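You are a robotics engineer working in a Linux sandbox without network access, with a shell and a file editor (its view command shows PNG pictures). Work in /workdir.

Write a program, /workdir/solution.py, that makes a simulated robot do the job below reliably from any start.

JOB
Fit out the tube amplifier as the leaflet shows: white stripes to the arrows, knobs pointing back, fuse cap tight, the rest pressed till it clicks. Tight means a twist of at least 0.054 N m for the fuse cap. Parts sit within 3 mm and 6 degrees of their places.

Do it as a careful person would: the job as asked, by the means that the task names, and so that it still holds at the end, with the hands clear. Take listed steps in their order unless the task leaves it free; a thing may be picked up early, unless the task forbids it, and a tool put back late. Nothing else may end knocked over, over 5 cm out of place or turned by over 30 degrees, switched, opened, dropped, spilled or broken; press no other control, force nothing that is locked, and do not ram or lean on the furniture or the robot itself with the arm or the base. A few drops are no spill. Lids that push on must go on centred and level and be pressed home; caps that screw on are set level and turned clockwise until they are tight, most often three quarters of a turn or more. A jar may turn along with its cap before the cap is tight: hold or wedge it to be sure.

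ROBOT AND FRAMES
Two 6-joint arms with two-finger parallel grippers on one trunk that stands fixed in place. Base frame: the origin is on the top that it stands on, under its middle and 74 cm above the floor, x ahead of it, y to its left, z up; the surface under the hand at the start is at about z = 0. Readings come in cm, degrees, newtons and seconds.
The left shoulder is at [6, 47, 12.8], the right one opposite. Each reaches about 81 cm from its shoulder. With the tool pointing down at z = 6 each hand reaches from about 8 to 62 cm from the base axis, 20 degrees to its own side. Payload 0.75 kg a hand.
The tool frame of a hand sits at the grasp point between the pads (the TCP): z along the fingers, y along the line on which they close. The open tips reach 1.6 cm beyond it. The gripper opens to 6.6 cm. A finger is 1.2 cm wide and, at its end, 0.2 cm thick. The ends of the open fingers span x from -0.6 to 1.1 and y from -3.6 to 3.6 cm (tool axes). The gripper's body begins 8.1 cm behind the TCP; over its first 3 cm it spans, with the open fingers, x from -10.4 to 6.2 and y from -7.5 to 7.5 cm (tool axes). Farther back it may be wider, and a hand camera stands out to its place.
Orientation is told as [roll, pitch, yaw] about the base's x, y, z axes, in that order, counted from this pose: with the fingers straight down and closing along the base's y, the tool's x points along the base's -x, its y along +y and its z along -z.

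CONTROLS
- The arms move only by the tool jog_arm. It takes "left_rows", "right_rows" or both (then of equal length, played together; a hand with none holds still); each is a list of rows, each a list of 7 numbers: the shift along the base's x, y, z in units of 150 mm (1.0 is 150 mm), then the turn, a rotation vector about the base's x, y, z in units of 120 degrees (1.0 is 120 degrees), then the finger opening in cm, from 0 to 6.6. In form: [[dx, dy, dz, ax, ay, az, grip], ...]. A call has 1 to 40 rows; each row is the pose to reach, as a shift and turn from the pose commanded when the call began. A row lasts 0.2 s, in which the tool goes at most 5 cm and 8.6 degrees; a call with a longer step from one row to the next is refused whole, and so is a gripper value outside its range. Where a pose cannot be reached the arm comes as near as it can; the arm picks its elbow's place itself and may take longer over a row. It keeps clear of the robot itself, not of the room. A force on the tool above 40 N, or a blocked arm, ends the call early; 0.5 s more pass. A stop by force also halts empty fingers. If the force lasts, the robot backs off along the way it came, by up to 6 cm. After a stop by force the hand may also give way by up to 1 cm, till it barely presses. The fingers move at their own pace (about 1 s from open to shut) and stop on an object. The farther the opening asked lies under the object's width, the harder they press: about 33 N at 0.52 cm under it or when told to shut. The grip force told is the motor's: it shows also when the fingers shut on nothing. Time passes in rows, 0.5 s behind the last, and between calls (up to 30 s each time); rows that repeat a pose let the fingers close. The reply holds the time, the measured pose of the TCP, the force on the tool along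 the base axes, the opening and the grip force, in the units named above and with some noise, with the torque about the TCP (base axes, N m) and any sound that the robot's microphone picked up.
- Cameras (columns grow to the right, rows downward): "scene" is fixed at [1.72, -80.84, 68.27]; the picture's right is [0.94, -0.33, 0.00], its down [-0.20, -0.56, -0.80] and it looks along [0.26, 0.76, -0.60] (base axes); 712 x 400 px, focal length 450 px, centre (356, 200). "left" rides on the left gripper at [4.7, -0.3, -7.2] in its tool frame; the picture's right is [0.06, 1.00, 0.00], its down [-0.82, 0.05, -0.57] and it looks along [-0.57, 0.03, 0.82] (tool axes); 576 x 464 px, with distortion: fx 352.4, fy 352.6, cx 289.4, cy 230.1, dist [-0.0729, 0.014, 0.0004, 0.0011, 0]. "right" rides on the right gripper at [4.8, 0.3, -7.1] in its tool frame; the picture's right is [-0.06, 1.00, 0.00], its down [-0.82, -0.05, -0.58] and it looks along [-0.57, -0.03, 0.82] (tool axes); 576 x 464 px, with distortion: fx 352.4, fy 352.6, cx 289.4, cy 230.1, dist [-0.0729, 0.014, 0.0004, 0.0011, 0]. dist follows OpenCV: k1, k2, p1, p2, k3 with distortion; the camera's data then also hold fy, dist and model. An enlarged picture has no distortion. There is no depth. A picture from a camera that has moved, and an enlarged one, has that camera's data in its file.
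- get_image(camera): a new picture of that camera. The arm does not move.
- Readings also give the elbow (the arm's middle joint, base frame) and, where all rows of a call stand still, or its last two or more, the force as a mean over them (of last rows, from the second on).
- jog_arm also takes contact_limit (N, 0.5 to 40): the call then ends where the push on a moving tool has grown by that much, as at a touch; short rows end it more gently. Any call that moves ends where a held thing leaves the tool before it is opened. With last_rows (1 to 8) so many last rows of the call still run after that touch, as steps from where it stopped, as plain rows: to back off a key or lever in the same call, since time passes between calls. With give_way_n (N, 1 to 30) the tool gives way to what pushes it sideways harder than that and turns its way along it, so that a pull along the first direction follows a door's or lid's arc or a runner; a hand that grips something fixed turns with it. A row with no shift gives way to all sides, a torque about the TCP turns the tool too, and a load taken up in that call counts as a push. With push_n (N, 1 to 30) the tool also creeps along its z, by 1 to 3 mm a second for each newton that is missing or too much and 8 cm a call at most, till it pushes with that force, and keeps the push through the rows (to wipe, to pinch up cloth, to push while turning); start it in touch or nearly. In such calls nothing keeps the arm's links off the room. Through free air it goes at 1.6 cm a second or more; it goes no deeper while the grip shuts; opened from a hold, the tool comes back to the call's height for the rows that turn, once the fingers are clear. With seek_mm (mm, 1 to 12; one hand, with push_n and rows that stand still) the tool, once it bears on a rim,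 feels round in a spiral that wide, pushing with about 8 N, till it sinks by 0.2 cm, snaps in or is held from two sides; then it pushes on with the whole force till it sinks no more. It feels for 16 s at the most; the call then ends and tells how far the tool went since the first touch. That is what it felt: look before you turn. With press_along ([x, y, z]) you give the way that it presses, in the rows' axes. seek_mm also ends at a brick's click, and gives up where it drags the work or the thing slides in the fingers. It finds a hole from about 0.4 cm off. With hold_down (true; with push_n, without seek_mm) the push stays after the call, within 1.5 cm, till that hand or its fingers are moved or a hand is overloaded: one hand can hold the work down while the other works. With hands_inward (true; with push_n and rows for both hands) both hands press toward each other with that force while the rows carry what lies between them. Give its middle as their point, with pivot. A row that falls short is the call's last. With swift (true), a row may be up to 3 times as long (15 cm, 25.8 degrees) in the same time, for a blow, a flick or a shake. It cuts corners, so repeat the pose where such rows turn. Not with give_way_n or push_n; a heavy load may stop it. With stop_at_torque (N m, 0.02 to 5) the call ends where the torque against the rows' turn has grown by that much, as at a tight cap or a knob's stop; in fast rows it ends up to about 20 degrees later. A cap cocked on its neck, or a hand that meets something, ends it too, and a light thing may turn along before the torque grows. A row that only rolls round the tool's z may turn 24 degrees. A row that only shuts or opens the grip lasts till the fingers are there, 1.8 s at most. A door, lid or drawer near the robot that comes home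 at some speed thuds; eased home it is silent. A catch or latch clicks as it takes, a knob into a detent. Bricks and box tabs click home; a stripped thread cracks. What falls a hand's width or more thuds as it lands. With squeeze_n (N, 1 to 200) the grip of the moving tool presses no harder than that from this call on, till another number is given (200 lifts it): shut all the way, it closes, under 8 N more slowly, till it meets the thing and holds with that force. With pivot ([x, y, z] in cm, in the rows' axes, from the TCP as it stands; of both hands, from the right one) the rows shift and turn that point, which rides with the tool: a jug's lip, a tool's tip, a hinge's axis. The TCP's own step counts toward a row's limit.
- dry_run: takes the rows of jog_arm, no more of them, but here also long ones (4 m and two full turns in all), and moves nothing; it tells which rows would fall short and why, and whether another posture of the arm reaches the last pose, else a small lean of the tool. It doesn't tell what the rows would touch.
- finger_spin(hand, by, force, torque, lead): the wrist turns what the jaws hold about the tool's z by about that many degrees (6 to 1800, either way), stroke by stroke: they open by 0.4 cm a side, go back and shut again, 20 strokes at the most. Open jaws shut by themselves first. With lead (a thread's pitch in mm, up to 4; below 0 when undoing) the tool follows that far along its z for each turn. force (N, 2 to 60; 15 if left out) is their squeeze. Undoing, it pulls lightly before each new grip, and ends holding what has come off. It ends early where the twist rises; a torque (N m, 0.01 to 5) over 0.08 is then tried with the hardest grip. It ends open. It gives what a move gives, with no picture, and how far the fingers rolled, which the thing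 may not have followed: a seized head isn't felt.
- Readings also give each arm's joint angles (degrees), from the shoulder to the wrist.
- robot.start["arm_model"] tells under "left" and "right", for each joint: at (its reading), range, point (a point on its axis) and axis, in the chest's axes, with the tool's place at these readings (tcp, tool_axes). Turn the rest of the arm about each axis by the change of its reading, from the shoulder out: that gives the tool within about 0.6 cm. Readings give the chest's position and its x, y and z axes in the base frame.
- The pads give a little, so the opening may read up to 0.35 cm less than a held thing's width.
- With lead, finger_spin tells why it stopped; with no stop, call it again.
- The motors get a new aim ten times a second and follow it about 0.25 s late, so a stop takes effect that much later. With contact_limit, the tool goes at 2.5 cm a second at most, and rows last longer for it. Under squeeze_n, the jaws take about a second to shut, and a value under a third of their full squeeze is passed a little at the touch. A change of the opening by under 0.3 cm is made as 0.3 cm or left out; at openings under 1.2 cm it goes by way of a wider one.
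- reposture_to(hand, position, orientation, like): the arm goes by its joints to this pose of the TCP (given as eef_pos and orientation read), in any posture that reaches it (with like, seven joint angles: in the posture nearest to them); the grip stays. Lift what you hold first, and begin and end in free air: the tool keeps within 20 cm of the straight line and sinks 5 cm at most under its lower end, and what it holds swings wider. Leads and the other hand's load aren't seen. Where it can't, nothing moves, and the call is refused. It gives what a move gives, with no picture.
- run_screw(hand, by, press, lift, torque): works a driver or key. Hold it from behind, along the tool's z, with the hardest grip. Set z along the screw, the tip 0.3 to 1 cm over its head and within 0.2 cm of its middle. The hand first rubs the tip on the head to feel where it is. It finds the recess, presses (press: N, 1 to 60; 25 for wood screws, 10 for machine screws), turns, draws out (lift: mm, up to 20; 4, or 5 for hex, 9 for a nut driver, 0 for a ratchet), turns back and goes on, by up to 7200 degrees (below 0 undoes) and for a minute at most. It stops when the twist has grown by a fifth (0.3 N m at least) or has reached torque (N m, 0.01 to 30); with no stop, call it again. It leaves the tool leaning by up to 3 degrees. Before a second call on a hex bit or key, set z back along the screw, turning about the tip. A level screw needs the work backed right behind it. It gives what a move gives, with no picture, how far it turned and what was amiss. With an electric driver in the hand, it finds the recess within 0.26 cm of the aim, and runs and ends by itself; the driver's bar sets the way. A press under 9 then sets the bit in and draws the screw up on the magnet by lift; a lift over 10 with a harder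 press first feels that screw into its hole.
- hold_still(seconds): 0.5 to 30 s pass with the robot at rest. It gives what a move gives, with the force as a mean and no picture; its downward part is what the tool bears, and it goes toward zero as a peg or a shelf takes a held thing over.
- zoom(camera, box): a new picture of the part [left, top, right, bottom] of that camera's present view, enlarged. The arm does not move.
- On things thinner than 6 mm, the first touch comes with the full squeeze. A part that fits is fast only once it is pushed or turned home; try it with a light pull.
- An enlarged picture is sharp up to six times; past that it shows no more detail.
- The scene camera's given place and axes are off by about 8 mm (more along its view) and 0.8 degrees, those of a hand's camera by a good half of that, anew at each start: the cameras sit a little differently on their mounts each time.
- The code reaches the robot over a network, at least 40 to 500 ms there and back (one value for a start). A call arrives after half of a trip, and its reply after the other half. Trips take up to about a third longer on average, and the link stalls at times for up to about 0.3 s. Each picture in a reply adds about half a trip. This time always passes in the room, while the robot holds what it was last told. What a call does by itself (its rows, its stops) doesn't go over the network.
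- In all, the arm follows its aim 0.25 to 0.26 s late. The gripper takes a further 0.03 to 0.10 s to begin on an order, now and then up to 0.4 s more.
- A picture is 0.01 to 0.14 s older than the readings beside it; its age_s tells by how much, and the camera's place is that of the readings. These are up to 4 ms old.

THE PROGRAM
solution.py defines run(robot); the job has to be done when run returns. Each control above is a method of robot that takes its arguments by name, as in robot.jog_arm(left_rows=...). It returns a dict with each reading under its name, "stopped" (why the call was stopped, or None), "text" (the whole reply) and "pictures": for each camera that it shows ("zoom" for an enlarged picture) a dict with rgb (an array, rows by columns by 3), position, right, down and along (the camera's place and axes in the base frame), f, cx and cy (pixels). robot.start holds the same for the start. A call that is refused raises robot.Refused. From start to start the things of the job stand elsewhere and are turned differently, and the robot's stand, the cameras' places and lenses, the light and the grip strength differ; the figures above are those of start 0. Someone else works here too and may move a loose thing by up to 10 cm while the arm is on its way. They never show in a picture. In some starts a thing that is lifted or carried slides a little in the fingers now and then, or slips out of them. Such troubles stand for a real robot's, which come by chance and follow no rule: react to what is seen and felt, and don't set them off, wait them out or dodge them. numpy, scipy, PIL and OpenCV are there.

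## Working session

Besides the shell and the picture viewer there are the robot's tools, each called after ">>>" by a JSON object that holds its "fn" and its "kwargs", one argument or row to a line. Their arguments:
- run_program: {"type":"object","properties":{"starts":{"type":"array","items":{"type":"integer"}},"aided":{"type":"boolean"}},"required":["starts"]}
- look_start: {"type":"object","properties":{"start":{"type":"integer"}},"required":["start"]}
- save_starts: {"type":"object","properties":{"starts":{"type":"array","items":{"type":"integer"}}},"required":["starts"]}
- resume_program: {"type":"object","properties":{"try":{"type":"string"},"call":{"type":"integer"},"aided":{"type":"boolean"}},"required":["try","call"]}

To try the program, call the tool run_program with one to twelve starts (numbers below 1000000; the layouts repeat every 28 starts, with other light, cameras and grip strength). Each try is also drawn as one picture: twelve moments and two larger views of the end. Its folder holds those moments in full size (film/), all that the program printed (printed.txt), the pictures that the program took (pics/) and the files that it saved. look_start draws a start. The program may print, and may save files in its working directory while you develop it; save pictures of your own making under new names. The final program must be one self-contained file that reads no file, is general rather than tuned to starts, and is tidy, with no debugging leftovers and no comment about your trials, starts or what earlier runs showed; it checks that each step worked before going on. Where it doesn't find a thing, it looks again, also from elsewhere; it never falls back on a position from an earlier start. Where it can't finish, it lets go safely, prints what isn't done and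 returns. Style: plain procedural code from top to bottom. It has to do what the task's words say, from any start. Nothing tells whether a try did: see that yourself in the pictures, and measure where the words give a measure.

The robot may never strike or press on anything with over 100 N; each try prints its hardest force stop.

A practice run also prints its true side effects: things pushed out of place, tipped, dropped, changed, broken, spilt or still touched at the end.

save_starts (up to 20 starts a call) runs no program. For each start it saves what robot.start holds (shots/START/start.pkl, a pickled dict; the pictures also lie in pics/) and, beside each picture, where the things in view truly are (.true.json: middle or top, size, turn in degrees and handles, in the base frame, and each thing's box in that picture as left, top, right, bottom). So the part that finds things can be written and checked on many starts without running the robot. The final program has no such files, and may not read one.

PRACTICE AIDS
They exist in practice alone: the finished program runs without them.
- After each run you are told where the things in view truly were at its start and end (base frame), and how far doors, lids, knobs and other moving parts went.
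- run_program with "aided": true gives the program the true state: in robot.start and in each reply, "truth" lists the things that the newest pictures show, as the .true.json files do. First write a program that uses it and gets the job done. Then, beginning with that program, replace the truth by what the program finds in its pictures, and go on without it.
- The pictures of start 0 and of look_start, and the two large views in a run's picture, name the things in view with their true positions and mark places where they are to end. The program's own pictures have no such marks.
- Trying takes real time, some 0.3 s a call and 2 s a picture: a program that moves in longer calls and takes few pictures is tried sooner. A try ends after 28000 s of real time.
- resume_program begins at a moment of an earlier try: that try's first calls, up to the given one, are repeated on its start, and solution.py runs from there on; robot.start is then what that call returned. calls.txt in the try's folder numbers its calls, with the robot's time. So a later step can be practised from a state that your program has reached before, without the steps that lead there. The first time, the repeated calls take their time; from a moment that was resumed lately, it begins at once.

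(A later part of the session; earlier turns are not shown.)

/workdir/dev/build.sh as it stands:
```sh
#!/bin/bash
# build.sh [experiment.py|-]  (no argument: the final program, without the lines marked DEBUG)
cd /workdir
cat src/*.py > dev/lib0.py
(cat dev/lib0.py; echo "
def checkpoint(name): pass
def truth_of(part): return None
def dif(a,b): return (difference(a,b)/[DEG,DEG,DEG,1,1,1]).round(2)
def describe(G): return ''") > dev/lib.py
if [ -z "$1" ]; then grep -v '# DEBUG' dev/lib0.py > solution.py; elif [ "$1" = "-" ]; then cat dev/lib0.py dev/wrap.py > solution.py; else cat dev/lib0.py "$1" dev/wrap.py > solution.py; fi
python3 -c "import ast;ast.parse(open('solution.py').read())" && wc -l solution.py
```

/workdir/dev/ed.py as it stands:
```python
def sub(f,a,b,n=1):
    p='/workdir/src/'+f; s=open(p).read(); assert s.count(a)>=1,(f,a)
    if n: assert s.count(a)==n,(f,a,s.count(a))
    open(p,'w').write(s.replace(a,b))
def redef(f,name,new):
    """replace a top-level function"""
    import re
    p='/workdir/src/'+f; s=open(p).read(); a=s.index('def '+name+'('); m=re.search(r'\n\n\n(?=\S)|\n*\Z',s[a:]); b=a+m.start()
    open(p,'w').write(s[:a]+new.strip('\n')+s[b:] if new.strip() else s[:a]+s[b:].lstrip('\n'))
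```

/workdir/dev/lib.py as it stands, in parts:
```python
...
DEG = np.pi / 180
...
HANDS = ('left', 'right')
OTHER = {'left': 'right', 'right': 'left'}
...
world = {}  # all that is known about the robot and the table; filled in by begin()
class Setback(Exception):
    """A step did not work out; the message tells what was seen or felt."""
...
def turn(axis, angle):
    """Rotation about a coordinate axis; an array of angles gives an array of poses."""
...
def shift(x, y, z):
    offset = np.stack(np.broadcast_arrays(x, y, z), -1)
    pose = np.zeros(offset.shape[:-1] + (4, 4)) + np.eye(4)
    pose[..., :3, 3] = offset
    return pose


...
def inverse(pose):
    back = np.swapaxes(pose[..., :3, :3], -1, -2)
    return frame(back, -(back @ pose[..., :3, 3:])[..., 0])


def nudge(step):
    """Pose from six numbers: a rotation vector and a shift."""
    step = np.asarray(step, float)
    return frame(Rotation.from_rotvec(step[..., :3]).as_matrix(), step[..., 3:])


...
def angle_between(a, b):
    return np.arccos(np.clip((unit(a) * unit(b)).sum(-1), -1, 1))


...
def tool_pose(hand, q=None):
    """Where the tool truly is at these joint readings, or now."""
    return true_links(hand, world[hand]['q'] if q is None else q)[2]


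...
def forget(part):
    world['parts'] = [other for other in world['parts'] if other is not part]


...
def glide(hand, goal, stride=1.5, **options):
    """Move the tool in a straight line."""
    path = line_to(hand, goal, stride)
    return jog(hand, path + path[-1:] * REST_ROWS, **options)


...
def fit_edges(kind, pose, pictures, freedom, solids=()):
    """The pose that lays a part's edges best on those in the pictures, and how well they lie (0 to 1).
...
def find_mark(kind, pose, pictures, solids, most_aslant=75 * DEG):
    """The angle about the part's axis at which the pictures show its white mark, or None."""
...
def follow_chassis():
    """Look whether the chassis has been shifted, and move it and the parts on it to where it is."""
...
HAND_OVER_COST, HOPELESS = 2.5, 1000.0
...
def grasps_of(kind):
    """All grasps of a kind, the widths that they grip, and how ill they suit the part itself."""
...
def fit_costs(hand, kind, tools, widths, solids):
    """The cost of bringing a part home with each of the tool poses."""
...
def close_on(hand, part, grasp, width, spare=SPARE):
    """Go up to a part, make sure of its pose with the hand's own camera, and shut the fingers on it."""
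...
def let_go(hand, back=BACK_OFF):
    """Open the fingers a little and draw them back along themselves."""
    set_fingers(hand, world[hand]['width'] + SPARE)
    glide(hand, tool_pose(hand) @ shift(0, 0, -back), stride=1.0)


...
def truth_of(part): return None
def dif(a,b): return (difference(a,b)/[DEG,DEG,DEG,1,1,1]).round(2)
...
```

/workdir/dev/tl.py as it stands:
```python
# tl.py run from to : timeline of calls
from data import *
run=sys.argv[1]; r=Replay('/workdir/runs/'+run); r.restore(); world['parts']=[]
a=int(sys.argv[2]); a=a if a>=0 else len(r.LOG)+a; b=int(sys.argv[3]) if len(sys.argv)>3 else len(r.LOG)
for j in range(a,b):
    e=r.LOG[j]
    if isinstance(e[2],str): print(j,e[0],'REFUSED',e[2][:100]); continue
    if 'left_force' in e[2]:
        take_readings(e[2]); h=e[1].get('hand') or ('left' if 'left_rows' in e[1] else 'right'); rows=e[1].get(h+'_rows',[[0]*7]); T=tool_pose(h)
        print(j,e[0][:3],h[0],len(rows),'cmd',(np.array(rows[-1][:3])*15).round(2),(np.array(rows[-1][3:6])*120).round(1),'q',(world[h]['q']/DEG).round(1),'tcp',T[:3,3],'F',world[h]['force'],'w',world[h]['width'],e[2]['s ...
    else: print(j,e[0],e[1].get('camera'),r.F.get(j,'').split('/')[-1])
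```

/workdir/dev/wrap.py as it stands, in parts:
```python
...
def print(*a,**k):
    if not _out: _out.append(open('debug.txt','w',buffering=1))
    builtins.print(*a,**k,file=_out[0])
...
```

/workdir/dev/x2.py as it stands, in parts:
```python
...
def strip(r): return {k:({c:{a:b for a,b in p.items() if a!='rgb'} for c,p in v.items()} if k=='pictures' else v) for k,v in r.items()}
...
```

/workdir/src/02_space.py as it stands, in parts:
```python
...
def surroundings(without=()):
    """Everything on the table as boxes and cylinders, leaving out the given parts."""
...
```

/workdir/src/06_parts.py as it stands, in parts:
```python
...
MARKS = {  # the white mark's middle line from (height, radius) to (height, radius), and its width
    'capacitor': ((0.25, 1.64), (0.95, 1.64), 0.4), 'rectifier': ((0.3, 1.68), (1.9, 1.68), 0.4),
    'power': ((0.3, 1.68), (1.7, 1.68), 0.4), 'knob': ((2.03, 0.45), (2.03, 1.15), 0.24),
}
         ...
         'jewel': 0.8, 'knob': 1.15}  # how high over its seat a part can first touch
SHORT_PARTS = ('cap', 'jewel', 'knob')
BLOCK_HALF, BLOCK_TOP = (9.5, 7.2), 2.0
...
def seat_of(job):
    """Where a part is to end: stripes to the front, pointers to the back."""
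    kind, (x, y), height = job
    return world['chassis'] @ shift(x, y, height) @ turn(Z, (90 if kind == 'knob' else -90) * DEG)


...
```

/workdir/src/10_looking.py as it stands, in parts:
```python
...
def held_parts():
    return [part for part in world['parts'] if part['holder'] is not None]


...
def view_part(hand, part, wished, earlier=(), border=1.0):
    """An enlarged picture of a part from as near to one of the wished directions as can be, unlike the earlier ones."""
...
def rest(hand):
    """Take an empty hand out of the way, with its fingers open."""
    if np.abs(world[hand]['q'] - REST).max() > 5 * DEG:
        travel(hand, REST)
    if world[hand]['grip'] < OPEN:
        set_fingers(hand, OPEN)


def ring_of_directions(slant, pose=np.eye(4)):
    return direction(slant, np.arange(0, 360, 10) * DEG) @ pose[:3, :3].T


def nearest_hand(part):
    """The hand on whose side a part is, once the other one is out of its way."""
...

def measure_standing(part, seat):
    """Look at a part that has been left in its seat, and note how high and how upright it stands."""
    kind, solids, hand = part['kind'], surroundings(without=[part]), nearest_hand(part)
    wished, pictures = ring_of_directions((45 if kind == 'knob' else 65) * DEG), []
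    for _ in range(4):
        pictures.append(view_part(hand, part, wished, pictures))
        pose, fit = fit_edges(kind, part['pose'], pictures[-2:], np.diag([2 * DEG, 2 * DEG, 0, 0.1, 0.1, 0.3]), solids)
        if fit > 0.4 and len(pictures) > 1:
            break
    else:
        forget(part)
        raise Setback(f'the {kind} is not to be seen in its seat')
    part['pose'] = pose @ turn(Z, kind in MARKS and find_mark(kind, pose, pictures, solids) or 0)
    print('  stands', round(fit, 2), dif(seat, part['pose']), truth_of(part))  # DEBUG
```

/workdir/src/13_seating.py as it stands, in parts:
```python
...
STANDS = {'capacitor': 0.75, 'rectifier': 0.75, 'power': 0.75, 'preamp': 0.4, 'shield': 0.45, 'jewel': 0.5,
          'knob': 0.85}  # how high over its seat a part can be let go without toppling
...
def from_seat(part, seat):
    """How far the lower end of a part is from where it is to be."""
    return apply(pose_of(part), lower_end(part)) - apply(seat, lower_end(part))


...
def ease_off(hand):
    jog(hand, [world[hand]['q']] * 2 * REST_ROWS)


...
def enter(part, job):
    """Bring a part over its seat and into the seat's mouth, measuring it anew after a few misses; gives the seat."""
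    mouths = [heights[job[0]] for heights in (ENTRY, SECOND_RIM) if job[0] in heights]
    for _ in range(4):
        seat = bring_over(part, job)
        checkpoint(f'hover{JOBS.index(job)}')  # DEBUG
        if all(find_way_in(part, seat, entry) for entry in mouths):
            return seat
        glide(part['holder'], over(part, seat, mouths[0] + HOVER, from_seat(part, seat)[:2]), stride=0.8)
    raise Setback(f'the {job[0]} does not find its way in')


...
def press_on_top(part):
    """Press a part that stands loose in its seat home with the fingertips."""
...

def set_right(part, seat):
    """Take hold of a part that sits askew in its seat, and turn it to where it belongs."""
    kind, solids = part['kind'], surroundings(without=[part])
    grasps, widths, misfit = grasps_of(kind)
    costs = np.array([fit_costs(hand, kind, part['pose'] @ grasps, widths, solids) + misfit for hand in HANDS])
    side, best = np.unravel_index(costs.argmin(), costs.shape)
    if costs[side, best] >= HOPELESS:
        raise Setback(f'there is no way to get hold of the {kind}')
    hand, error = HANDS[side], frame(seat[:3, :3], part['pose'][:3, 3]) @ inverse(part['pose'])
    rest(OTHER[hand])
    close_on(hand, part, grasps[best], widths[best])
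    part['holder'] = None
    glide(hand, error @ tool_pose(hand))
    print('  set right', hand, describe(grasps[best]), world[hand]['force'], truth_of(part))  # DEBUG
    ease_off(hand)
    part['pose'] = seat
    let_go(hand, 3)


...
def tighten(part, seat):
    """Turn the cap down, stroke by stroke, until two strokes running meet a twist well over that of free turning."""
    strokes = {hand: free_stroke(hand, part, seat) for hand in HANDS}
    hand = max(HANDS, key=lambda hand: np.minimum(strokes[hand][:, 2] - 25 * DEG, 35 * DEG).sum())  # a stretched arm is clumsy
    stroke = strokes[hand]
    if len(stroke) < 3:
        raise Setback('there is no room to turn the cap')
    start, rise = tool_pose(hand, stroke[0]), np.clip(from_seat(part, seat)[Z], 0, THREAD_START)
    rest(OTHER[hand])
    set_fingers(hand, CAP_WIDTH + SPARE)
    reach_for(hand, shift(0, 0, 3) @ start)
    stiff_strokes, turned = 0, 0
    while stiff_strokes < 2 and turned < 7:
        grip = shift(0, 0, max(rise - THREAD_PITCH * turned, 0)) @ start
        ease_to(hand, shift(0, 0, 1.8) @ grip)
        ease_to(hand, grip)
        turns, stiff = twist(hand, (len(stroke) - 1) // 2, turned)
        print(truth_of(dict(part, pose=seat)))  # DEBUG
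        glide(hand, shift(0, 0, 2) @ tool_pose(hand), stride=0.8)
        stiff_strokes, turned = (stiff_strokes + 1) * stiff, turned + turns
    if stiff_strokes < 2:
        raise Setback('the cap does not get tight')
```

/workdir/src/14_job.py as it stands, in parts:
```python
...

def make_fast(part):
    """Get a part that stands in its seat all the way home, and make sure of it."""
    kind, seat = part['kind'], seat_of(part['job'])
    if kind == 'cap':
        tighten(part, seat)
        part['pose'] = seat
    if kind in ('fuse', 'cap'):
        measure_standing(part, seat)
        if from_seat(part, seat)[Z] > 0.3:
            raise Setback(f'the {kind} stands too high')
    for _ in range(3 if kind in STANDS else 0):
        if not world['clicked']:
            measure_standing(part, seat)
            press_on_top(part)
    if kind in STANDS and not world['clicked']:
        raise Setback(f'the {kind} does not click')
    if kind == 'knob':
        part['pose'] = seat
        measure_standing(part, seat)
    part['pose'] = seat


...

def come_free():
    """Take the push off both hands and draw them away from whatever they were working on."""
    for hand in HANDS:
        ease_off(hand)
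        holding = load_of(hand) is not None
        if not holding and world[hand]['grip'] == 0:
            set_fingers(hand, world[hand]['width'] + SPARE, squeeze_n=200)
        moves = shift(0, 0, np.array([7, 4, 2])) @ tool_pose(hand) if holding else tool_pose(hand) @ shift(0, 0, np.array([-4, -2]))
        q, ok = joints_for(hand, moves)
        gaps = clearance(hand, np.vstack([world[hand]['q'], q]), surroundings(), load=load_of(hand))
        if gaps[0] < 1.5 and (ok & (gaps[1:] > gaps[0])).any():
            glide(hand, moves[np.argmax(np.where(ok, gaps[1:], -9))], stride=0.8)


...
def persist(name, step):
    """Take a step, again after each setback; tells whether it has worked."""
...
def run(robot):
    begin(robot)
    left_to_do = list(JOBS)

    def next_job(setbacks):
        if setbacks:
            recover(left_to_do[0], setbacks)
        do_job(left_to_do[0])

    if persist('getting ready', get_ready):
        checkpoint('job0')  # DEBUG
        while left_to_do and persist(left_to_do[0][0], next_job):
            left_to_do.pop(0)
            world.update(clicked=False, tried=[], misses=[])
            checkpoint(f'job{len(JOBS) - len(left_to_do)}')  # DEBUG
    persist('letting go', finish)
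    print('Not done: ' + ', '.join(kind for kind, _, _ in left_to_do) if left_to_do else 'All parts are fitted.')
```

```bash
cd /workdir; for f in runs/0[34]*/debug.txt; do python3 - $f <<'E'
import sys,re
L=open(sys.argv[1]).read().split('\n'); n=0; out=[]; k=None; last=''
for l in L:
    if l.startswith('== '): k=l.split()[1]
    if l.startswith('  pick'): n+=1
    if 'left the tool' in l: out.append(f'SLIP {k} pick{n} after[{last[:12]}] {l[2:7]}')
    if 'no longer where' in l or 'not where it was' in l: out.append(f'moved {k} pick{n}')
    if l.startswith(('  pick','  pass','  hover','  held','  twist','  set down','     dab')): last=l.strip()
if n>2: print(sys.argv[1][5:17],n,*out,end=' || ')
E
done
```

```text
040_start58/ 8 || 040_start60/ 7 || 040_start68/ 7 || 040_start70/ 14 || 040_start72/ 9 moved capacitor pick0 SLIP capacitor pick1 after[hover right ] [160  moved shield pick9 moved shield pick9 || 040_start75/ 17 SLIP shield pick8 after[pick left h0] [899  || 040_start78/ 7 SLIP preamp pick5 after[held 0.75 No] [640  || 041_start109 13 moved fuse pick8 moved fuse pick8 moved cap pick9 moved cap pick9 || 041_start85/ 13 || 041_start89/ 14 || 041_start91/ 13 moved shield pick7 || 041_start92/ 10 || 041_start93/ 10 || 041_start94/ 14 || 041_start97/ 13 || 041_start99/ 14 SLIP rectifier pick2 after[pick left h5] [190  || 042_start101 13 || 042_start102 14 SLIP preamp pick6 after[held 0.74 No] [599  moved cap pick10 || 042_start104 15 SLIP capacitor pick1 after[pick left h2] [98 j || 042_start105 14 || 042_start107 10 || 042_start108 14 || 042_start110 13 || 042_start111 13 moved preamp pick4 || 042_start121 15 moved preamp pick5 || 043_start108 14 || 043_start110 11 SLIP cap pick11 after[twist [0.18 ] [1050 || 044_start102 5 || 044_start107 5 || 044_start110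 5 SLIP power pick5 after[pick left h1] [740  || 
```

```bash
cd /workdir; for s in 040_start72 040_start78 042_start102 040_start75; do echo "## $s"; grep -B4 -A7 "left the tool" runs/$s/debug.txt | grep -v "relook" | cut -c1-150; done; cd dev; OMP_NUM_THREADS=1 python3 tl.py 042_start102 596 601 | cut -c1-220;  OMP_NUM_THREADS=1 python3 tl.py 040_start78 637 642 | cut -c1-220; OMP_NUM_THREADS=1 python3 tl.py 040_start72 157 162 | cut -c1-220
```

```text
## 040_start72
  held 0.76 None [ 1.22  0.39  0.64 -0.16 -0.13  0.03] [ 0.1   0.2  -0.02] t37 y124
  pass right h5.6/t0/a135 3.1 [47. -4. 17.]
  hover right 0.3 [49. 18. 79.  0. 85. 90.]
  [160 jog_arm] stopped in row 14 (right hand): the held thing left the tool; the commanded pose is now the measured one heard: thud
capacitor: the capacitor slipped out of the fingers
== capacitor 2
  rest fit 0.8 [0.06 0.23 0.05] t90 y97
  pick right h1.9/t60/a60 1.2 3.6
  hover right 2.3 [ 43.   0. 135. 132.  22.  33.]
  held 0.8 -1.5 [ 0.03 -0.68  0.12  0.04  0.05  0.06] [ 0.12  0.07 -0.05] t1 y-92
## 040_start78
  stands 0.74 [   0.71   -0.35 -165.17    0.05    0.01    0.05] [ 0.06 -0.08  0.05] t0 y103
  top right -30 1.3
  [638 jog_arm] None heard: snap
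   0.65:1 0.51:2(0.16) 0.45:8(0.24) 0.43:6 0.43:9 0.39:12 0.38:12(0.11) -0.10:14(0.38) CLICK
  [640 jog_arm] stopped in row 3 (right hand): the held thing left the tool; the commanded pose is now the measured one 
checkpoint job5 call 640
== preamp 0
  rest fit 0.76 [ 0.04 -0.15 -0.04] t90 y87
  pick left h2.5/t60/a0 1.2 3.5
  hover left 1.9 [-39.  33.  84. -71.  47. 100.]
  held 0.71 None [ 0.13  0.31 -0.09 -0.01 -0.08  0.03] [ 0.17 -0.1   0.06] t1 y89
## 042_start102
  stands 0.77 [ -0.67  -0.   -14.95   0.01   0.04   0.08] [0.1  0.04 0.02] t0 y-38
  top left 0 0.2
  [597 jog_arm] None heard: snap
   0.81:1 0.37:4 0.30:11(0.18) 0.33:8 0.32:11 0.28:16 0.25:18(0.13) 0.15:20(0.17) CLICK
  [599 jog_arm] stopped in row 3 (left hand): the held thing left the tool; the commanded pose is now the measured one 
checkpoint job6 call 599
== shield 0
  rest fit 0.77 [ 0.23  0.02 -0.04] t90 y90
  pick left h4.9/t60/a180 1.2 3.1
  hover left 2.1 [-81.  -2. 122.  77.  43.  74.]
  held 0.67 None [-0.82  0.04  0.    0.07 -0.14  0.  ] [ 0.11  0.03 -0.05] t0 y151
## 040_start75
== shield 0
  rest fit 0.74 [-0.15 -0.1   0.02] t90 y-45
  pick left h0.9/t90/a180 1.2 4.1
  [899 jog_arm] stopped in row 7 (left hand): the held thing left the tool; the commanded pose is now the measured one 
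shield: the shield slipped out of the fingers
== shield 1
  rest fit 0.75 [-0.07  0.01  0.07] t90 y-15
  pick left h0.9/t90/a0 1.2 4.1
  held 0.73 None [ 1.1   0.92  0.24  0.3  -0.15 -0.03] [-0.19  0.13  0.02] t38 y130
  pass right h4.8/t15/a90 3.3 [31.  4. 18.]
596 jog l 4 cmd [-0.06  0.07  0.09] [-0.1 -0.1 -0.6] q [-65.5  30.2  66.2  -1.   82.   39.3] tcp [27.17  1.49 12.19] F [ 0.2 -1.9 17.7] w 0.76  
597 jog l 4 cmd [ 0.07 -0.22 -0.7 ] [0.8 0.3 0.5] q [-65.7  30.7  65.6  -0.6  83.   38.9] tcp [27.11  1.62 12.08] F [-2.3  5.8 20.2] w 0.81  snap
598 jog l 8 cmd [ 0.14 -0.44  2.68] [-3.  -1.1 -0.1] q [-65.6  30.8  65.3  -0.6  83.5  38.9] tcp [27.12  1.65 12.1 ] F [-0.9  5.1  1.7] w 0.81  
599 jog l 6 cmd [0.23 0.39 4.  ] [-2.1 -0.6 -0.1] q [-65.4  29.5  62.5  -1.1  86.7  39.1] tcp [27.08  1.68 14.71] F [-0.1 -0.3 -1.4] w 0.7 stopped in row 3 (left hand): the held thing left the tool; the commanded pose is
600 jog l 25 cmd [-3.82 46.26 14.01] [ -7.3  -4.2 104.8] q [  0.  -40.2 110.7  -0.   99.9   0. ] tcp [22.31 47.18 29.82] F [1.2 0.2 2.7] w 0.7  
637 jog r 4 cmd [-0.05 -0.43 -0.14] [ 0.   0.6 -0.4] q [ 50.1  37.6  58.2 -10.4  56.3  23.2] tcp [48.4  -1.57 12.39] F [ 1.2  2.3 11.9] w 0.84  
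638 jog r 4 cmd [-0.47  0.11 -0.62] [-0.6  0.4  0.3] q [ 50.2  37.3  59.5 -10.4  56.   23.3] tcp [48.09 -1.76 11.91] F [ 1.6 -0.6 14.2] w 1.16  snap
639 jog r 8 cmd [0.65 0.64 3.79] [ 3.2 -3.4 -0. ] q [ 50.3  37.3  59.3 -10.7  56.4  23.6] tcp [48.03 -1.78 12.03] F [-2.1 -1.8  1.3] w 0.92  
640 jog r 7 cmd [ 0.56 -0.12  3.11] [ 0.5 -0.7  0.1] q [ 50.3  37.2  56.3 -10.4  58.5  23.1] tcp [48.26 -1.48 13.76] F [-0.8  0.1 -1.4] w 0.86 stopped in row 3 (right hand): the held thing left the tool; the commanded po
641 jog r 21 cmd [ -8.88 -38.51  27.43] [  5.3 -17.4 -26. ] q [ 18.4 -24.9  89.2  -9.8  68.2  13.6] tcp [ 39.53 -39.55  42.08] F [0.6 0.9 2.8] w 0.86  
157 jog l 21 cmd [-6.12 29.27  7.08] [ 6.8 54.8 83.1] q [-14.  -12.8  95.1 -24.2  75.8  51.2] tcp [40.   30.55 30.73] F [ 2.2 -1.2  1.2] w 4.56  
158 jog l 16 cmd [-16.15  16.41  -1.05] [10.9 21.7 63.1] q [ -0.3 -40.5 110.5   0.1  99.9  -0.6] tcp [23.52 46.98 30.26] F [ 2.5 -0.5  1.4] w 4.56  
159 jog l 3 cmd [0. 0. 0.] [0. 0. 0.] q [  0.3 -40.5 110.5  -0.2 100.1  -0.7] tcp [23.47 47.08 30.26] F [ 0.  -0.5  0.5] w 6.57  
160 jog r 27 cmd [-3.4  -7.65 -0.36] [102.9  29.1 -90.1] q [ 60.9  15.4  91.1 -53.1  66.5  15. ] tcp [ 41.78 -12.24  18.81] F [ 0.3 -0.2 -1.3] w 0.0 stopped in row 14 (right hand): the held thing left the tool; the comma
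161 jog l 8 cmd [0. 0. 0.] [0. 0. 0.] q [  0.4 -40.5 110.6  -0.2 100.1  -0.7] tcp [23.45 47.09 30.24] F [-0.7 -0.8  1. ] w 6.57  
```

```bash
cd /workdir/dev; python3 - <<'E'
from ed import *
redef('10_looking.py','measure_standing','''def measure_standing(part):
    """Look at a part that has been left in its seat and note how it stands; tells whether it is there."""
    kind, solids, hand = part['kind'], surroundings(without=[part]), nearest_hand(part)
    wished, pictures = ring_of_directions((45 if kind == 'knob' else 65) * DEG), []
    for _ in range(4):
        pictures.append(view_part(hand, part, wished, pictures))
        pose, fit = fit_edges(kind, part['pose'], pictures[-2:], np.diag([2 * DEG, 2 * DEG, 0, 0.1, 0.1, 0.3]), solids)
        if fit > 0.4 and len(pictures) > 1:
            part['pose'] = pose @ turn(Z, kind in MARKS and find_mark(kind, pose, pictures, solids) or 0)
            print('  stands', round(fit, 2), dif(seat_of(part['job']), part['pose']), truth_of(part))  # DEBUG
            return True
    return False
''')
redef('13_seating.py','set_right','''def take_hold(part):
    """Shut the fingers of the better placed hand on a part that sits in its seat; gives the hand."""
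    kind, solids = part['kind'], surroundings(without=[part])
    grasps, widths, misfit = grasps_of(kind)
    costs = np.array([fit_costs(hand, kind, part['pose'] @ grasps, widths, solids) + misfit for hand in HANDS])
    side, best = np.unravel_index(costs.argmin(), costs.shape)
    if costs[side, best] >= HOPELESS:
        raise Setback(f'there is no way to get hold of the {kind}')
    rest(OTHER[HANDS[side]])
    close_on(HANDS[side], part, grasps[best], widths[best])
    return HANDS[side]


def straighten(part, seat):
    """Lean a part back upright within the play of its socket."""
    error = nudge(np.r_[np.cross(part['pose'][:3, Z], seat[:3, Z]), 0, 0, 0])
    hand, pivot = take_hold(part), shift(*seat[:3, 3])
    part.update(holder=None, pose=seat)
    glide(hand, pivot @ error @ inverse(pivot) @ tool_pose(hand))
    ease_off(hand)
    let_go(hand, 3)


def pull_off(part):
    """Draw a part straight up out of its seat again."""
    hand, seat = take_hold(part), part['pose']
    glide(hand, shift(0, 0, 4) @ tool_pose(hand), stride=0.3)
    ease_off(hand)
    print('  pulled', from_seat(part, seat), world[hand]['force'], world['clicked'])  # DEBUG
    if world['clicked']:
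        part['holder'] = None
        let_go(hand, 3)
    else:
        part['job'] = None
''')
sub('13_seating.py',"""from_seat(part, seat)[:2]), stride=0.8)
""","""from_seat(part, seat)[:2]), stride=0.8)
        follow_chassis()
""")
redef('14_job.py','make_fast','''def find_in_seat(part):
    """How high over its seat a part stands; one that has not stayed there has to be looked for anew."""
    if not measure_standing(part):
        forget(part)
        raise Setback(f"the {part['kind']} is not to be seen in its seat")
    return from_seat(part, seat_of(part['job']))[Z]


def make_fast(part):
    """Get a part that stands in its seat all the way home, and make sure of it."""
    kind = part['kind']
    if kind == 'cap':
        tighten(part, seat_of(part['job']))
        follow_chassis()
    if kind not in STANDS and find_in_seat(part) > 0.3:
        raise Setback(f'the {kind} stands too high')
    for _ in range(3 if kind in STANDS else 0):
        if not world['clicked']:
            find_in_seat(part)
            press_on_top(part)
    if kind in STANDS and not world['clicked']:
        raise Setback(f'the {kind} does not click')
    part['pose'] = seat = seat_of(part['job'])
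    if kind == 'knob' and all(measure_standing(part) and angle_between(part['pose'][:3, X], seat[:3, X]) > 5.5 * DEG for _ in range(2)):
        pull_off(part)
        raise Setback('the knob does not point back')


def check_upright(part, setbacks):
    """Make sure that the later work has not brushed a plugged-in part askew."""
    if setbacks:
        come_free()
    if measure_standing(part) and part['pose'][Z, Z] < np.cos(3.5 * DEG):
        straighten(part, seat_of(part['job']))
        raise Setback('it stood askew')
''')
sub('13_seating.py',"""    if stiff_strokes < 2:
        raise Setback('the cap does not get tight')
""","""    if stiff_strokes < 2:
        raise Setback('the cap does not get tight')
    part['pose'] = seat
""")
sub('14_job.py',"""    come_free()
    if held_parts():
        if setbacks % 2""","""    come_free()
    follow_chassis()
    if held_parts():
        if setbacks % 2""")
sub('14_job.py',"""    persist('letting go', finish)
""","""    for part in [] if left_to_do else [part for part in world['parts'] if part['kind'] in PLUGGED_PARTS]:
        if not persist(part['kind'], lambda setbacks: check_upright(part, setbacks)):
            left_to_do.append(part['job'])
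    persist('letting go', finish)
""")
sub('06_parts.py',"SHORT_PARTS = ('cap', 'jewel', 'knob')","SHORT_PARTS, PLUGGED_PARTS = ('cap', 'jewel', 'knob'), ('capacitor', 'rectifier', 'power')")
E
grep -n "measure_standing" *.py ../src/*.py | grep -v "^lib" | cut -c1-120; ./build.sh - ; cd ..; cp -r src backup/src_9
```

```text
e20.py:28:            measure_standing(part,seat)
e20.py:32:        measure_standing(part,seat); part['pose']=seat
t63.py:15:for name in ('measure_held','measure_standing','measure_resting'):
t64.py:3:for name in ('measure_held','measure_standing'):
wrap.py:45:for _n in('measure_resting','measure_held','measure_standing','close_on','survey'): _hook(_n)
../src/10_looking.py:183:def measure_standing(part):
../src/14_job.py:44:    if not measure_standing(part):
../src/14_job.py:65:    if kind == 'knob' and all(measure_standing(part) and angle_between(part['pose'][:3, X], seat[:3,
../src/14_job.py:74:    if measure_standing(part) and part['pose'][Z, Z] < np.cos(3.5 * DEG):
2511 solution.py
```

>>> {"fn": "run_program", "kwargs": {
  "starts": [140,142,143,144,146,148,151,152,156],
  "aided": true
}}

```text
start 140: the program ran to its end; ended at 2891 s after 1253 calls; force stops 0; side effects: none; picture: runs/045_start140/film.png
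truly, at the start (base frame, cm): amplifier chassis middle [26.2, -7.9, 5.9], turned -90.0 degrees; filter capacitor middle [3.2, 14.8, 1.8], turned 171.0 degrees; brown-based rectifier tube middle [29.6, 37.3, 2.1], turned -75.0 degrees; black-based power tube middle [44.5, 12.7, 1.6], turned 1.0 degrees; black-based power tube middle [43.8, -3.6, 1.6], turned -173.0 degrees; small preamp tube middle [23.8, 42.3, 1.0], turned 7.0 degrees; small preamp tube middle [42.8, 29.4, 1.0], turned 47.0 degrees; tube shield middle [27.4, -33.0, 1.4], turned 84.0 degrees; tube shield middle [37.3, -44.6, 1.4], turned -74.0 degrees; fuse cap middle [18.7, -37.1, 1.4], turned 50.0 degrees; pilot lamp jewel middle [4.3, -12.3, 0.9], turned 55.0 degrees; pointer knob middle [41.9, -19.4, 1.0], turned 128.0 degrees; pointer knob middle [17.4, -30.4, 1.0], turned -108.0 degrees; drilled tube block middle [29.0, 24.5, 1.0], turned -90.0 degrees; amplifier leaflet middle [59.9, -2.6, 13.3], turned -89.0 degrees
truly, at the end (base frame, cm): amplifier chassis middle [26.2, -7.9, 5.9], turned -90.0 degrees; filter capacitor middle [32.9, -18.0, 9.5], turned -91.0 degrees; brown-based rectifier tube middle [25.9, -20.7, 11.3], turned -91.0 degrees; black-based power tube middle [26.0, -7.5, 10.1], turned -91.0 degrees; black-based power tube middle [25.9, -13.9, 10.1], turned -92.0 degrees; tube shield middle [26.0, 4.9, 8.2], turned 120.0 degrees; tube shield middle [26.0, -1.1, 8.2], turned 179.0 degrees; fuse cap middle [19.3, -19.1, 7.4], turned 84.0 degrees; pilot lamp jewel middle [19.3, -11.9, 6.3], turned -69.0 degrees; pointer knob middle [19.6, -3.9, 6.6], turned -89.0 degrees; pointer knob middle [19.6, 3.6, 6.6], turned -89.0 degrees; drilled tube block middle [29.0, 24.5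, 1.0], turned -90.0 degrees
jewel: the jewel is no longer where it was seen | All parts are fitted. | calls 1254 cpu 127 rss 312

start 142: the program ran to its end; ended at 2769 s after 1108 calls; force stops 0; side effects: none; picture: runs/045_start142/film.png
truly, at the start (base frame, cm): amplifier chassis middle [31.6, -7.5, 5.9], turned -89.0 degrees; filter capacitor middle [41.4, 33.8, 1.8], turned 91.0 degrees; brown-based rectifier tube middle [54.6, 21.2, 2.1], turned 45.0 degrees; black-based power tube middle [17.6, 32.6, 1.6], turned -124.0 degrees; black-based power tube middle [48.2, -12.2, 1.6], turned -100.0 degrees; small preamp tube middle [21.5, 18.5, 1.0], turned -104.0 degrees; small preamp tube middle [21.1, 13.0, 1.0], turned 53.0 degrees; tube shield middle [35.6, -41.0, 1.4], turned 148.0 degrees; tube shield middle [52.4, -39.1, 1.4], turned -158.0 degrees; fuse cap middle [29.6, -30.8, 1.4], turned 71.0 degrees; pilot lamp jewel middle [40.5, -26.7, 0.9], turned -72.0 degrees; pointer knob middle [48.7, -19.5, 1.0], turned -33.0 degrees; pointer knob middle [16.6, -36.1, 1.0], turned -75.0 degrees; drilled tube block middle [33.0, 18.6, 1.0], turned -86.0 degrees; amplifier leaflet middle [66.0, -12.0, 13.3], turned -86.0 degrees
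truly, at the end (base frame, cm): amplifier chassis middle [31.6, -7.5, 5.9], turned -89.0 degrees; filter capacitor middle [38.5, -17.4, 9.5], turned -90.0 degrees; brown-based rectifier tube middle [31.5, -20.3, 11.3], turned -90.0 degrees; black-based power tube middle [31.4, -13.5, 10.1], turned -90.0 degrees; black-based power tube middle [31.4, -7.1, 10.1], turned -90.0 degrees; small preamp tube middle [31.3, -0.7, 8.1], turned -58.0 degrees; tube shield middle [31.2, 5.3, 8.2], turned -164.0 degrees; tube shield middle [31.3, -0.7, 8.2], turned 165.0 degrees; fuse cap middle [24.9, -18.8, 7.4], turned 3.0 degrees; pilot lamp jewel middle [24.8, -11.6, 6.3], turned -2.0 degrees; pointer knob middle [24.8, 3.9, 6.6], turned -90.0 degrees; pointer knob middle [24.9, -3.6, 6.6], turned -89.0 degrees; drilled tube block middle [33.0, 18.6, 1.0], turned -86.0 degrees
All parts are fitted. | calls 1109 cpu 106 rss 316

start 143: the program ran to its end; ended at 2815 s after 1208 calls; force stops 0; side effects: none; picture: runs/045_start143/film.png
truly, at the start (base frame, cm): amplifier chassis middle [33.3, -12.3, 5.9], turned -179.0 degrees; glass fuse middle [26.5, 19.5, 2.0], turned -90.0 degrees; filter capacitor middle [55.4, 11.8, 1.8], turned -40.0 degrees; brown-based rectifier tube middle [43.7, 4.7, 2.1], turned 92.0 degrees; black-based power tube middle [23.4, 5.6, 1.6], turned 39.0 degrees; black-based power tube middle [47.5, 25.3, 1.6], turned 16.0 degrees; small preamp tube middle [24.7, 31.5, 1.0], turned 67.0 degrees; small preamp tube middle [32.3, 29.9, 1.0], turned 14.0 degrees; tube shield middle [29.4, -36.5, 1.4], turned 141.0 degrees; tube shield middle [34.9, -27.8, 1.4], turned 12.0 degrees; fuse cap middle [49.3, -45.1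, 1.4], turned -161.0 degrees; pilot lamp jewel middle [36.8, -43.8, 0.9], turned -8.0 degrees; pointer knob middle [23.0, -27.3, 1.0], turned 12.0 degrees; pointer knob middle [44.7, -34.7, 1.0], turned -62.0 degrees; drilled tube block middle [34.0, 19.5, 1.0], turned -90.0 degrees; amplifier leaflet middle [65.9, -16.6, 13.3], turned -95.0 degrees
truly, at the end (base frame, cm): amplifier chassis middle [33.3, -12.3, 5.9], turned -179.0 degrees; filter capacitor middle [23.4, -19.3, 9.5], turned -180.0 degrees; brown-based rectifier tube middle [20.5, -12.3, 11.3], turned -179.0 degrees; black-based power tube middle [33.7, -12.1, 10.1], turned -179.0 degrees; black-based power tube middle [27.3, -12.2, 10.1], turned -180.0 degrees; small preamp tube middle [40.1, -12.0, 8.1], turned 91.0 degrees; tube shield middle [46.1, -11.9, 8.2], turned -90.0 degrees; tube shield middle [40.1, -12.0, 8.2], turned -179.0 degrees; fuse cap middle [22.0, -5.7, 7.4], turned -25.0 degrees; pilot lamp jewel middle [29.2, -5.6, 6.3], turned 132.0 degrees; pointer knob middle [37.2, -5.6, 6.6], turned -179.0 degrees; pointer knob middle [44.7, -5.5, 6.6], turned -179.0 degrees; drilled tube block middle [34.0, 19.5, 1.0], turned -90.0 degrees
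cap: the cap is no longer where it was seen | All parts are fitted. | calls 1209 cpu 116 rss 313

start 144: the program ran to its end; ended at 3096 s after 1235 calls; force stops 0; side effects: none; picture: runs/045_start144/film.png
truly, at the start (base frame, cm): amplifier chassis middle [34.7, -1.4, 5.9], turned -90.0 degrees; filter capacitor middle [13.9, 19.1, 1.8], turned -146.0 degrees; brown-based rectifier tube middle [28.2, 38.8, 2.1], turned 122.0 degrees; black-based power tube middle [21.7, 34.2, 4.8], turned 144.0 degrees; black-based power tube middle [42.1, 35.5, 1.6], turned 164.0 degrees; small preamp tube middle [15.4, 33.3, 1.0], turned 102.0 degrees; small preamp tube middle [43.1, 22.5, 1.0], turned -82.0 degrees; tube shield middle [25.5, -29.5, 1.4], turned -12.0 degrees; tube shield middle [9.3, -33.1, 1.4], turned -15.0 degrees; fuse cap middle [19.3, -32.9, 1.4], turned 84.0 degrees; pilot lamp jewel middle [20.6, 6.5, 0.9], turned 23.0 degrees; pointer knob middle [41.1, -26.7, 1.0], turned 139.0 degrees; pointer knob middle [51.7, -21.2, 1.0], turned 85.0 degrees; drilled tube block middle [29.0, 24.5, 1.0], turned -90.0 degrees; amplifier leaflet middle [60.4, 6.9, 13.3], turned -89.0 degrees
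truly, at the end (base frame, cm): amplifier chassis middle [34.7, -1.4, 5.9], turned -90.0 degrees; filter capacitor middle [41.5, -11.4, 9.5], turned -91.0 degrees; brown-based rectifier tube middle [34.5, -14.2, 11.3], turned -91.0 degrees; black-based power tube middle [34.5, -1.0, 10.1], turned -91.0 degrees; black-based power tube middle [34.5, -7.4, 10.1], turned -91.0 degrees; small preamp tube middle [34.5, 5.4, 8.1], turned -72.0 degrees; tube shield middle [34.5, 11.4, 8.2], turned -165.0 degrees; tube shield middle [34.5, 5.4, 8.2], turned -62.0 degrees; fuse cap middle [27.9, -12.6, 7.4], turned -55.0 degrees; pilot lamp jewel middle [27.9, -5.4, 6.3], turned -166.0 degrees; pointer knob middle [28.1, 2.6, 6.6], turned -88.0 degrees; pointer knob middle [28.1, 10.1, 6.6], turned -88.0 degrees; drilled tube block middle [29.0, 24.5, 1.0], turned -90.0 degrees
All parts are fitted. | calls 1236 cpu 106 rss 319

start 146: the program ran to its end; ended at 941 s after 368 calls; force stops 0; side effects: none; picture: runs/045_start146/film.png
truly, at the start (base frame, cm): amplifier chassis middle [27.5, 2.0, 5.9], turned -90.0 degrees; filter capacitor middle [28.9, 33.1, 4.9], turned -90.0 degrees; brown-based rectifier tube middle [44.7, 37.1, 2.1], turned 16.0 degrees; black-based power tube middle [44.2, 13.7, 1.6], turned 82.0 degrees; black-based power tube middle [6.6, 22.8, 1.6], turned 135.0 degrees; small preamp tube middle [19.0, 39.5, 1.0], turned 167.0 degrees; small preamp tube middle [24.1, 40.8, 1.0], turned -146.0 degrees; tube shield middle [46.0, 5.5, 1.4], turned -172.0 degrees; tube shield middle [45.6, -12.4, 1.4], turned 99.0 degrees; fuse cap middle [13.1, -33.6, 1.4], turned 30.0 degrees; pointer knob middle [5.5, -9.6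, 1.0], turned -32.0 degrees; pointer knob middle [29.4, -29.8, 1.0], turned 140.0 degrees; drilled tube block middle [29.0, 29.5, 1.0], turned -90.0 degrees; amplifier leaflet middle [61.5, -3.2, 13.3], turned -87.0 degrees
truly, at the end (base frame, cm): amplifier chassis middle [27.5, 2.0, 5.9], turned -90.0 degrees; glass fuse middle [21.5, 29.5, 2.0], turned -90.0 degrees; filter capacitor middle [28.8, 32.9, 4.9], turned -92.0 degrees; brown-based rectifier tube middle [44.7, 37.1, 2.1], turned 16.0 degrees; black-based power tube middle [44.2, 13.7, 1.6], turned 82.0 degrees; black-based power tube middle [6.6, 22.8, 1.6], turned 135.0 degrees; small preamp tube middle [19.0, 39.5, 1.0], turned 167.0 degrees; small preamp tube middle [24.1, 40.8, 1.0], turned -146.0 degrees; tube shield middle [46.0, 5.5, 1.4], turned -172.0 degrees; tube shield middle [45.6, -12.4, 1.4], turned 99.0 degrees; pilot lamp jewel middle [22.9, -23.3, 0.9], turned -59.0 degrees; pointer knob middle [5.5, -9.6, 1.0], turned -32.0 degrees; pointer knob middle [29.4, -29.8, 1.0], turned 140.0 degrees; drilled tube block middle [29.0, 29.5, 1.0], turned -90.0 degrees
capacitor: the capacitor is no longer where it was seen | capacitor: the capacitor slipped out of the fingers | capacitor: the capacitor is no longer where it was seen | capacitor: the capacitor is no longer where it was seen | capacitor: the capacitor is no longer where it was seen | capacitor: the capacitor is no longer where it was seen | Not done: capacitor, rectifier, power, power, preamp, preamp, shield,  | calls 369 cpu 155 rss 290

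start 148: the program ran to its end; ended at 2807 s after 1192 calls; force stops 0; side effects: none; picture: runs/045_start148/film.png
truly, at the start (base frame, cm): amplifier chassis middle [22.5, 2.0, 5.9], turned -90.0 degrees; filter capacitor middle [3.1, 21.1, 1.8], turned -79.0 degrees; brown-based rectifier tube middle [32.5, 44.1, 2.1], turned 39.0 degrees; black-based power tube middle [37.5, 28.4, 1.6], turned 179.0 degrees; black-based power tube middle [6.5, 29.8, 1.6], turned 106.0 degrees; small preamp tube middle [37.5, 19.5, 1.0], turned -163.0 degrees; small preamp tube middle [40.2, 13.7, 1.0], turned 45.0 degrees; tube shield middle [39.6, -7.7, 1.4], turned -17.0 degrees; tube shield middle [14.8, -20.5, 1.4], turned -45.0 degrees; fuse cap middle [5.8, -15.8, 1.4], turned -97.0 degrees; pilot lamp jewel middle [9.3, -2.3, 0.9], turned -10.0 degrees; pointer knob middle [6.3, -27.7, 1.0], turned -38.0 degrees; pointer knob middle [0.0, -16.4, 1.0], turned -53.0 degrees; amplifier leaflet middle [56.0, 4.9, 13.3], turned -87.0 degrees; drilled tube block middle [24.0, 29.5, 1.0], turned -90.0 degrees
truly, at the end (base frame, cm): amplifier chassis middle [22.5, 2.0, 5.9], turned -90.0 degrees; filter capacitor middle [29.3, -8.0, 9.5], turned -91.0 degrees; brown-based rectifier tube middle [22.3, -10.8, 11.3], turned -91.0 degrees; black-based power tube middle [22.3, 2.4, 10.1], turned -90.0 degrees; black-based power tube middle [22.3, -4.0, 10.1], turned -91.0 degrees; small preamp tube middle [22.3, 8.8, 8.1], turned 168.0 degrees; tube shield middle [22.3, 14.8, 8.2], turned 104.0 degrees; tube shield middle [22.3, 8.8, 8.2], turned -179.0 degrees; fuse cap middle [15.7, -9.2, 7.4], turned 150.0 degrees; pilot lamp jewel middle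 [15.7, -2.0, 6.3], turned -56.0 degrees; pointer knob middle [15.9, 6.0, 6.6], turned -90.0 degrees; pointer knob middle [15.9, 13.5, 6.6], turned -91.0 degrees; drilled tube block middle [23.9, 29.5, 1.0], turned -90.0 degrees
All parts are fitted. | calls 1193 cpu 109 rss 316

start 151: the program ran to its end; ended at 4060 s after 1691 calls; force stops 0; side effects: none; picture: runs/045_start151/film.png
truly, at the start (base frame, cm): amplifier chassis middle [23.2, -4.9, 5.9], turned 91.0 degrees; brown-based rectifier tube middle [11.3, 32.1, 2.1], turned 116.0 degrees; black-based power tube middle [21.0, 41.0, 1.6], turned 131.0 degrees; black-based power tube middle [16.3, 19.0, 1.6], turned 149.0 degrees; small preamp tube middle [42.0, 15.9, 1.0], turned 27.0 degrees; small preamp tube middle [22.1, 19.5, 4.1], turned -90.0 degrees; tube shield middle [40.9, -12.8, 1.4], turned 163.0 degrees; tube shield middle [32.2, -29.4, 1.4], turned -81.0 degrees; fuse cap middle [26.1, -37.8, 1.4], turned 145.0 degrees; pilot lamp jewel middle [47.8, -27.6, 0.9], turned 167.0 degrees; pointer knob middle [37.6, -3.1, 1.0], turned 153.0 degrees; pointer knob middle [18.1, -33.6, 1.0], turned -18.0 degrees; drilled tube block middle [29.0, 24.5, 1.0], turned -90.0 degrees; amplifier leaflet middle [58.0, -0.9, 13.3], turned -88.0 degrees
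truly, at the end (base frame, cm): amplifier chassis middle [23.2, -4.9, 5.9], turned 91.0 degrees; filter capacitor middle [16.3, 5.0, 9.5], turned 92.0 degrees; brown-based rectifier tube middle [23.3, 7.9, 11.3], turned 90.0 degrees; black-based power tube middle [23.3, 1.1, 10.1], turned 93.0 degrees; black-based power tube middle [23.4, -5.3, 10.1], turned 91.0 degrees; tube shield middle [23.5, -11.7, 8.2], turned -14.0 degrees; tube shield middle [23.6, -17.7, 8.2], turned -59.0 degrees; fuse cap middle [29.9, 6.4, 7.4], turned -9.0 degrees; pilot lamp jewel middle [30.0, -0.8, 6.3], turned 3.0 degrees; pointer knob middle [30.0, -16.3, 6.6], turned 92.0 degrees; pointer knob middle [29.9, -8.8, 6.6], turned 91.0 degrees; drilled tube block middle [29.0, 24.5, 1.0], turned -90.0 degrees
capacitor: the capacitor is no longer where it was seen | preamp: the preamp is no longer where it was seen | preamp: the preamp is no longer where it was seen | cap: no grasp of the cap that would fit it has come about | All parts are fitted. | calls 1692 cpu 205 rss 324

start 152: the program ran to its end; ended at 2941 s after 1259 calls; force stops 0; side effects: none; picture: runs/045_start152/film.png
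truly, at the start (base frame, cm): amplifier chassis middle [29.5, -6.6, 5.9], turned -89.0 degrees; filter capacitor middle [35.9, 36.8, 1.8], turned -61.0 degrees; brown-based rectifier tube middle [53.3, 19.2, 2.1], turned -9.0 degrees; black-based power tube middle [46.3, -5.1, 1.6], turned -69.0 degrees; black-based power tube middle [39.5, 17.2, 5.5], turned 75.0 degrees; small preamp tube middle [18.5, 20.9, 1.0], turned 65.0 degrees; small preamp tube middle [30.6, 37.3, 1.0], turned 31.0 degrees; tube shield middle [47.7, -19.6, 1.4], turned -165.0 degrees; tube shield middle [12.1, -19.7, 1.4], turned -105.0 degrees; pilot lamp jewel middle [21.0, -35.0, 0.9], turned 117.0 degrees; pointer knob middle [41.2, -29.8, 1.0], turned 165.0 degrees; pointer knob middle [28.6, -35.4, 1.0], turned -149.0 degrees; drilled tube block middle [32.7, 20.0, 1.0], turned -88.0 degrees; amplifier leaflet middle [65.3, -7.9, 13.3], turned -87.0 degrees
truly, at the end (base frame, cm): amplifier chassis middle [29.5, -6.6, 5.9], turned -89.0 degrees; filter capacitor middle [36.5, -16.5, 9.5], turned -90.0 degrees; brown-based rectifier tube middle [29.6, -19.4, 11.3], turned -90.0 degrees; black-based power tube middle [29.4, -12.6, 10.1], turned -88.0 degrees; black-based power tube middle [29.3, -6.2, 10.1], turned -89.0 degrees; tube shield middle [29.1, 0.2, 8.2], turned -119.0 degrees; tube shield middle [29.0, 6.2, 8.2], turned 122.0 degrees; fuse cap middle [22.9, -18.0, 7.4], turned 17.0 degrees; pilot lamp jewel middle [22.8, -10.8, 6.3], turned 144.0 degrees; pointer knob middle [22.8, -2.8, 6.6], turned -87.0 degrees; pointer knob middle [22.6, 4.7, 6.6], turned -89.0 degrees; drilled tube block middle [32.7, 20.1, 1.0], turned -88.0 degrees
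knob: the knob is no longer where it was seen | All parts are fitted. | calls 1260 cpu 116 rss 306

start 156: the program ran to its end; ended at 3035 s after 1260 calls; force stops 0; side effects: none; picture: runs/045_start156/film.png
truly, at the start (base frame, cm): amplifier chassis middle [27.5, -3.0, 5.9], turned -90.0 degrees; filter capacitor middle [49.6, 15.2, 1.8], turned -177.0 degrees; brown-based rectifier tube middle [46.9, 33.8, 2.1], turned -134.0 degrees; black-based power tube middle [33.5, 39.6, 1.6], turned -43.0 degrees; black-based power tube middle [0.7, 10.5, 1.6], turned 116.0 degrees; small preamp tube middle [14.2, 4.7, 1.0], turned 73.0 degrees; small preamp tube middle [52.4, 26.6, 1.1], turned -33.0 degrees; tube shield middle [11.6, -3.5, 1.4], turned 152.0 degrees; tube shield middle [10.4, -16.6, 1.4], turned 99.0 degrees; fuse cap middle [18.3, -34.3, 1.4], turned -82.0 degrees; pilot lamp jewel middle [0.6, -18.5, 0.9], turned -64.0 degrees; pointer knob middle [41.0, -24.9, 1.0], turned 137.0 degrees; pointer knob middle [29.9, -28.7, 1.0], turned -5.0 degrees; drilled tube block middle [29.0, 24.5, 1.0], turned -90.0 degrees; amplifier leaflet middle [61.0, -13.3, 13.3], turned -92.0 degrees
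truly, at the end (base frame, cm): amplifier chassis middle [27.5, -3.0, 5.9], turned -90.0 degrees; filter capacitor middle [34.4, -13.0, 9.5], turned -92.0 degrees; brown-based rectifier tube middle [27.3, -15.8, 11.3], turned -90.0 degrees; black-based power tube middle [27.3, -2.6, 10.1], turned -91.0 degrees; black-based power tube middle [27.3, -9.0, 10.1], turned -91.0 degrees; small preamp tube middle [27.3, 3.8, 8.1], turned -150.0 degrees; tube shield middle [27.3, 3.8, 8.2], turned -165.0 degrees; tube shield middle [27.3, 9.8, 8.2], turned -165.0 degrees; fuse cap middle [20.7, -14.2, 7.4], turned 46.0 degrees; pilot lamp jewel middle [20.7, -7.0, 6.3], turned 174.0 degrees; pointer knob middle [20.9, 1.0, 6.6], turned -89.0 degrees; pointer knob middle [20.9, 8.5, 6.6], turned -90.0 degrees; drilled tube block middle [28.9, 24.5, 1.0], turned -90.0 degrees
All parts are fitted. | calls 1261 cpu 108 rss 319
```

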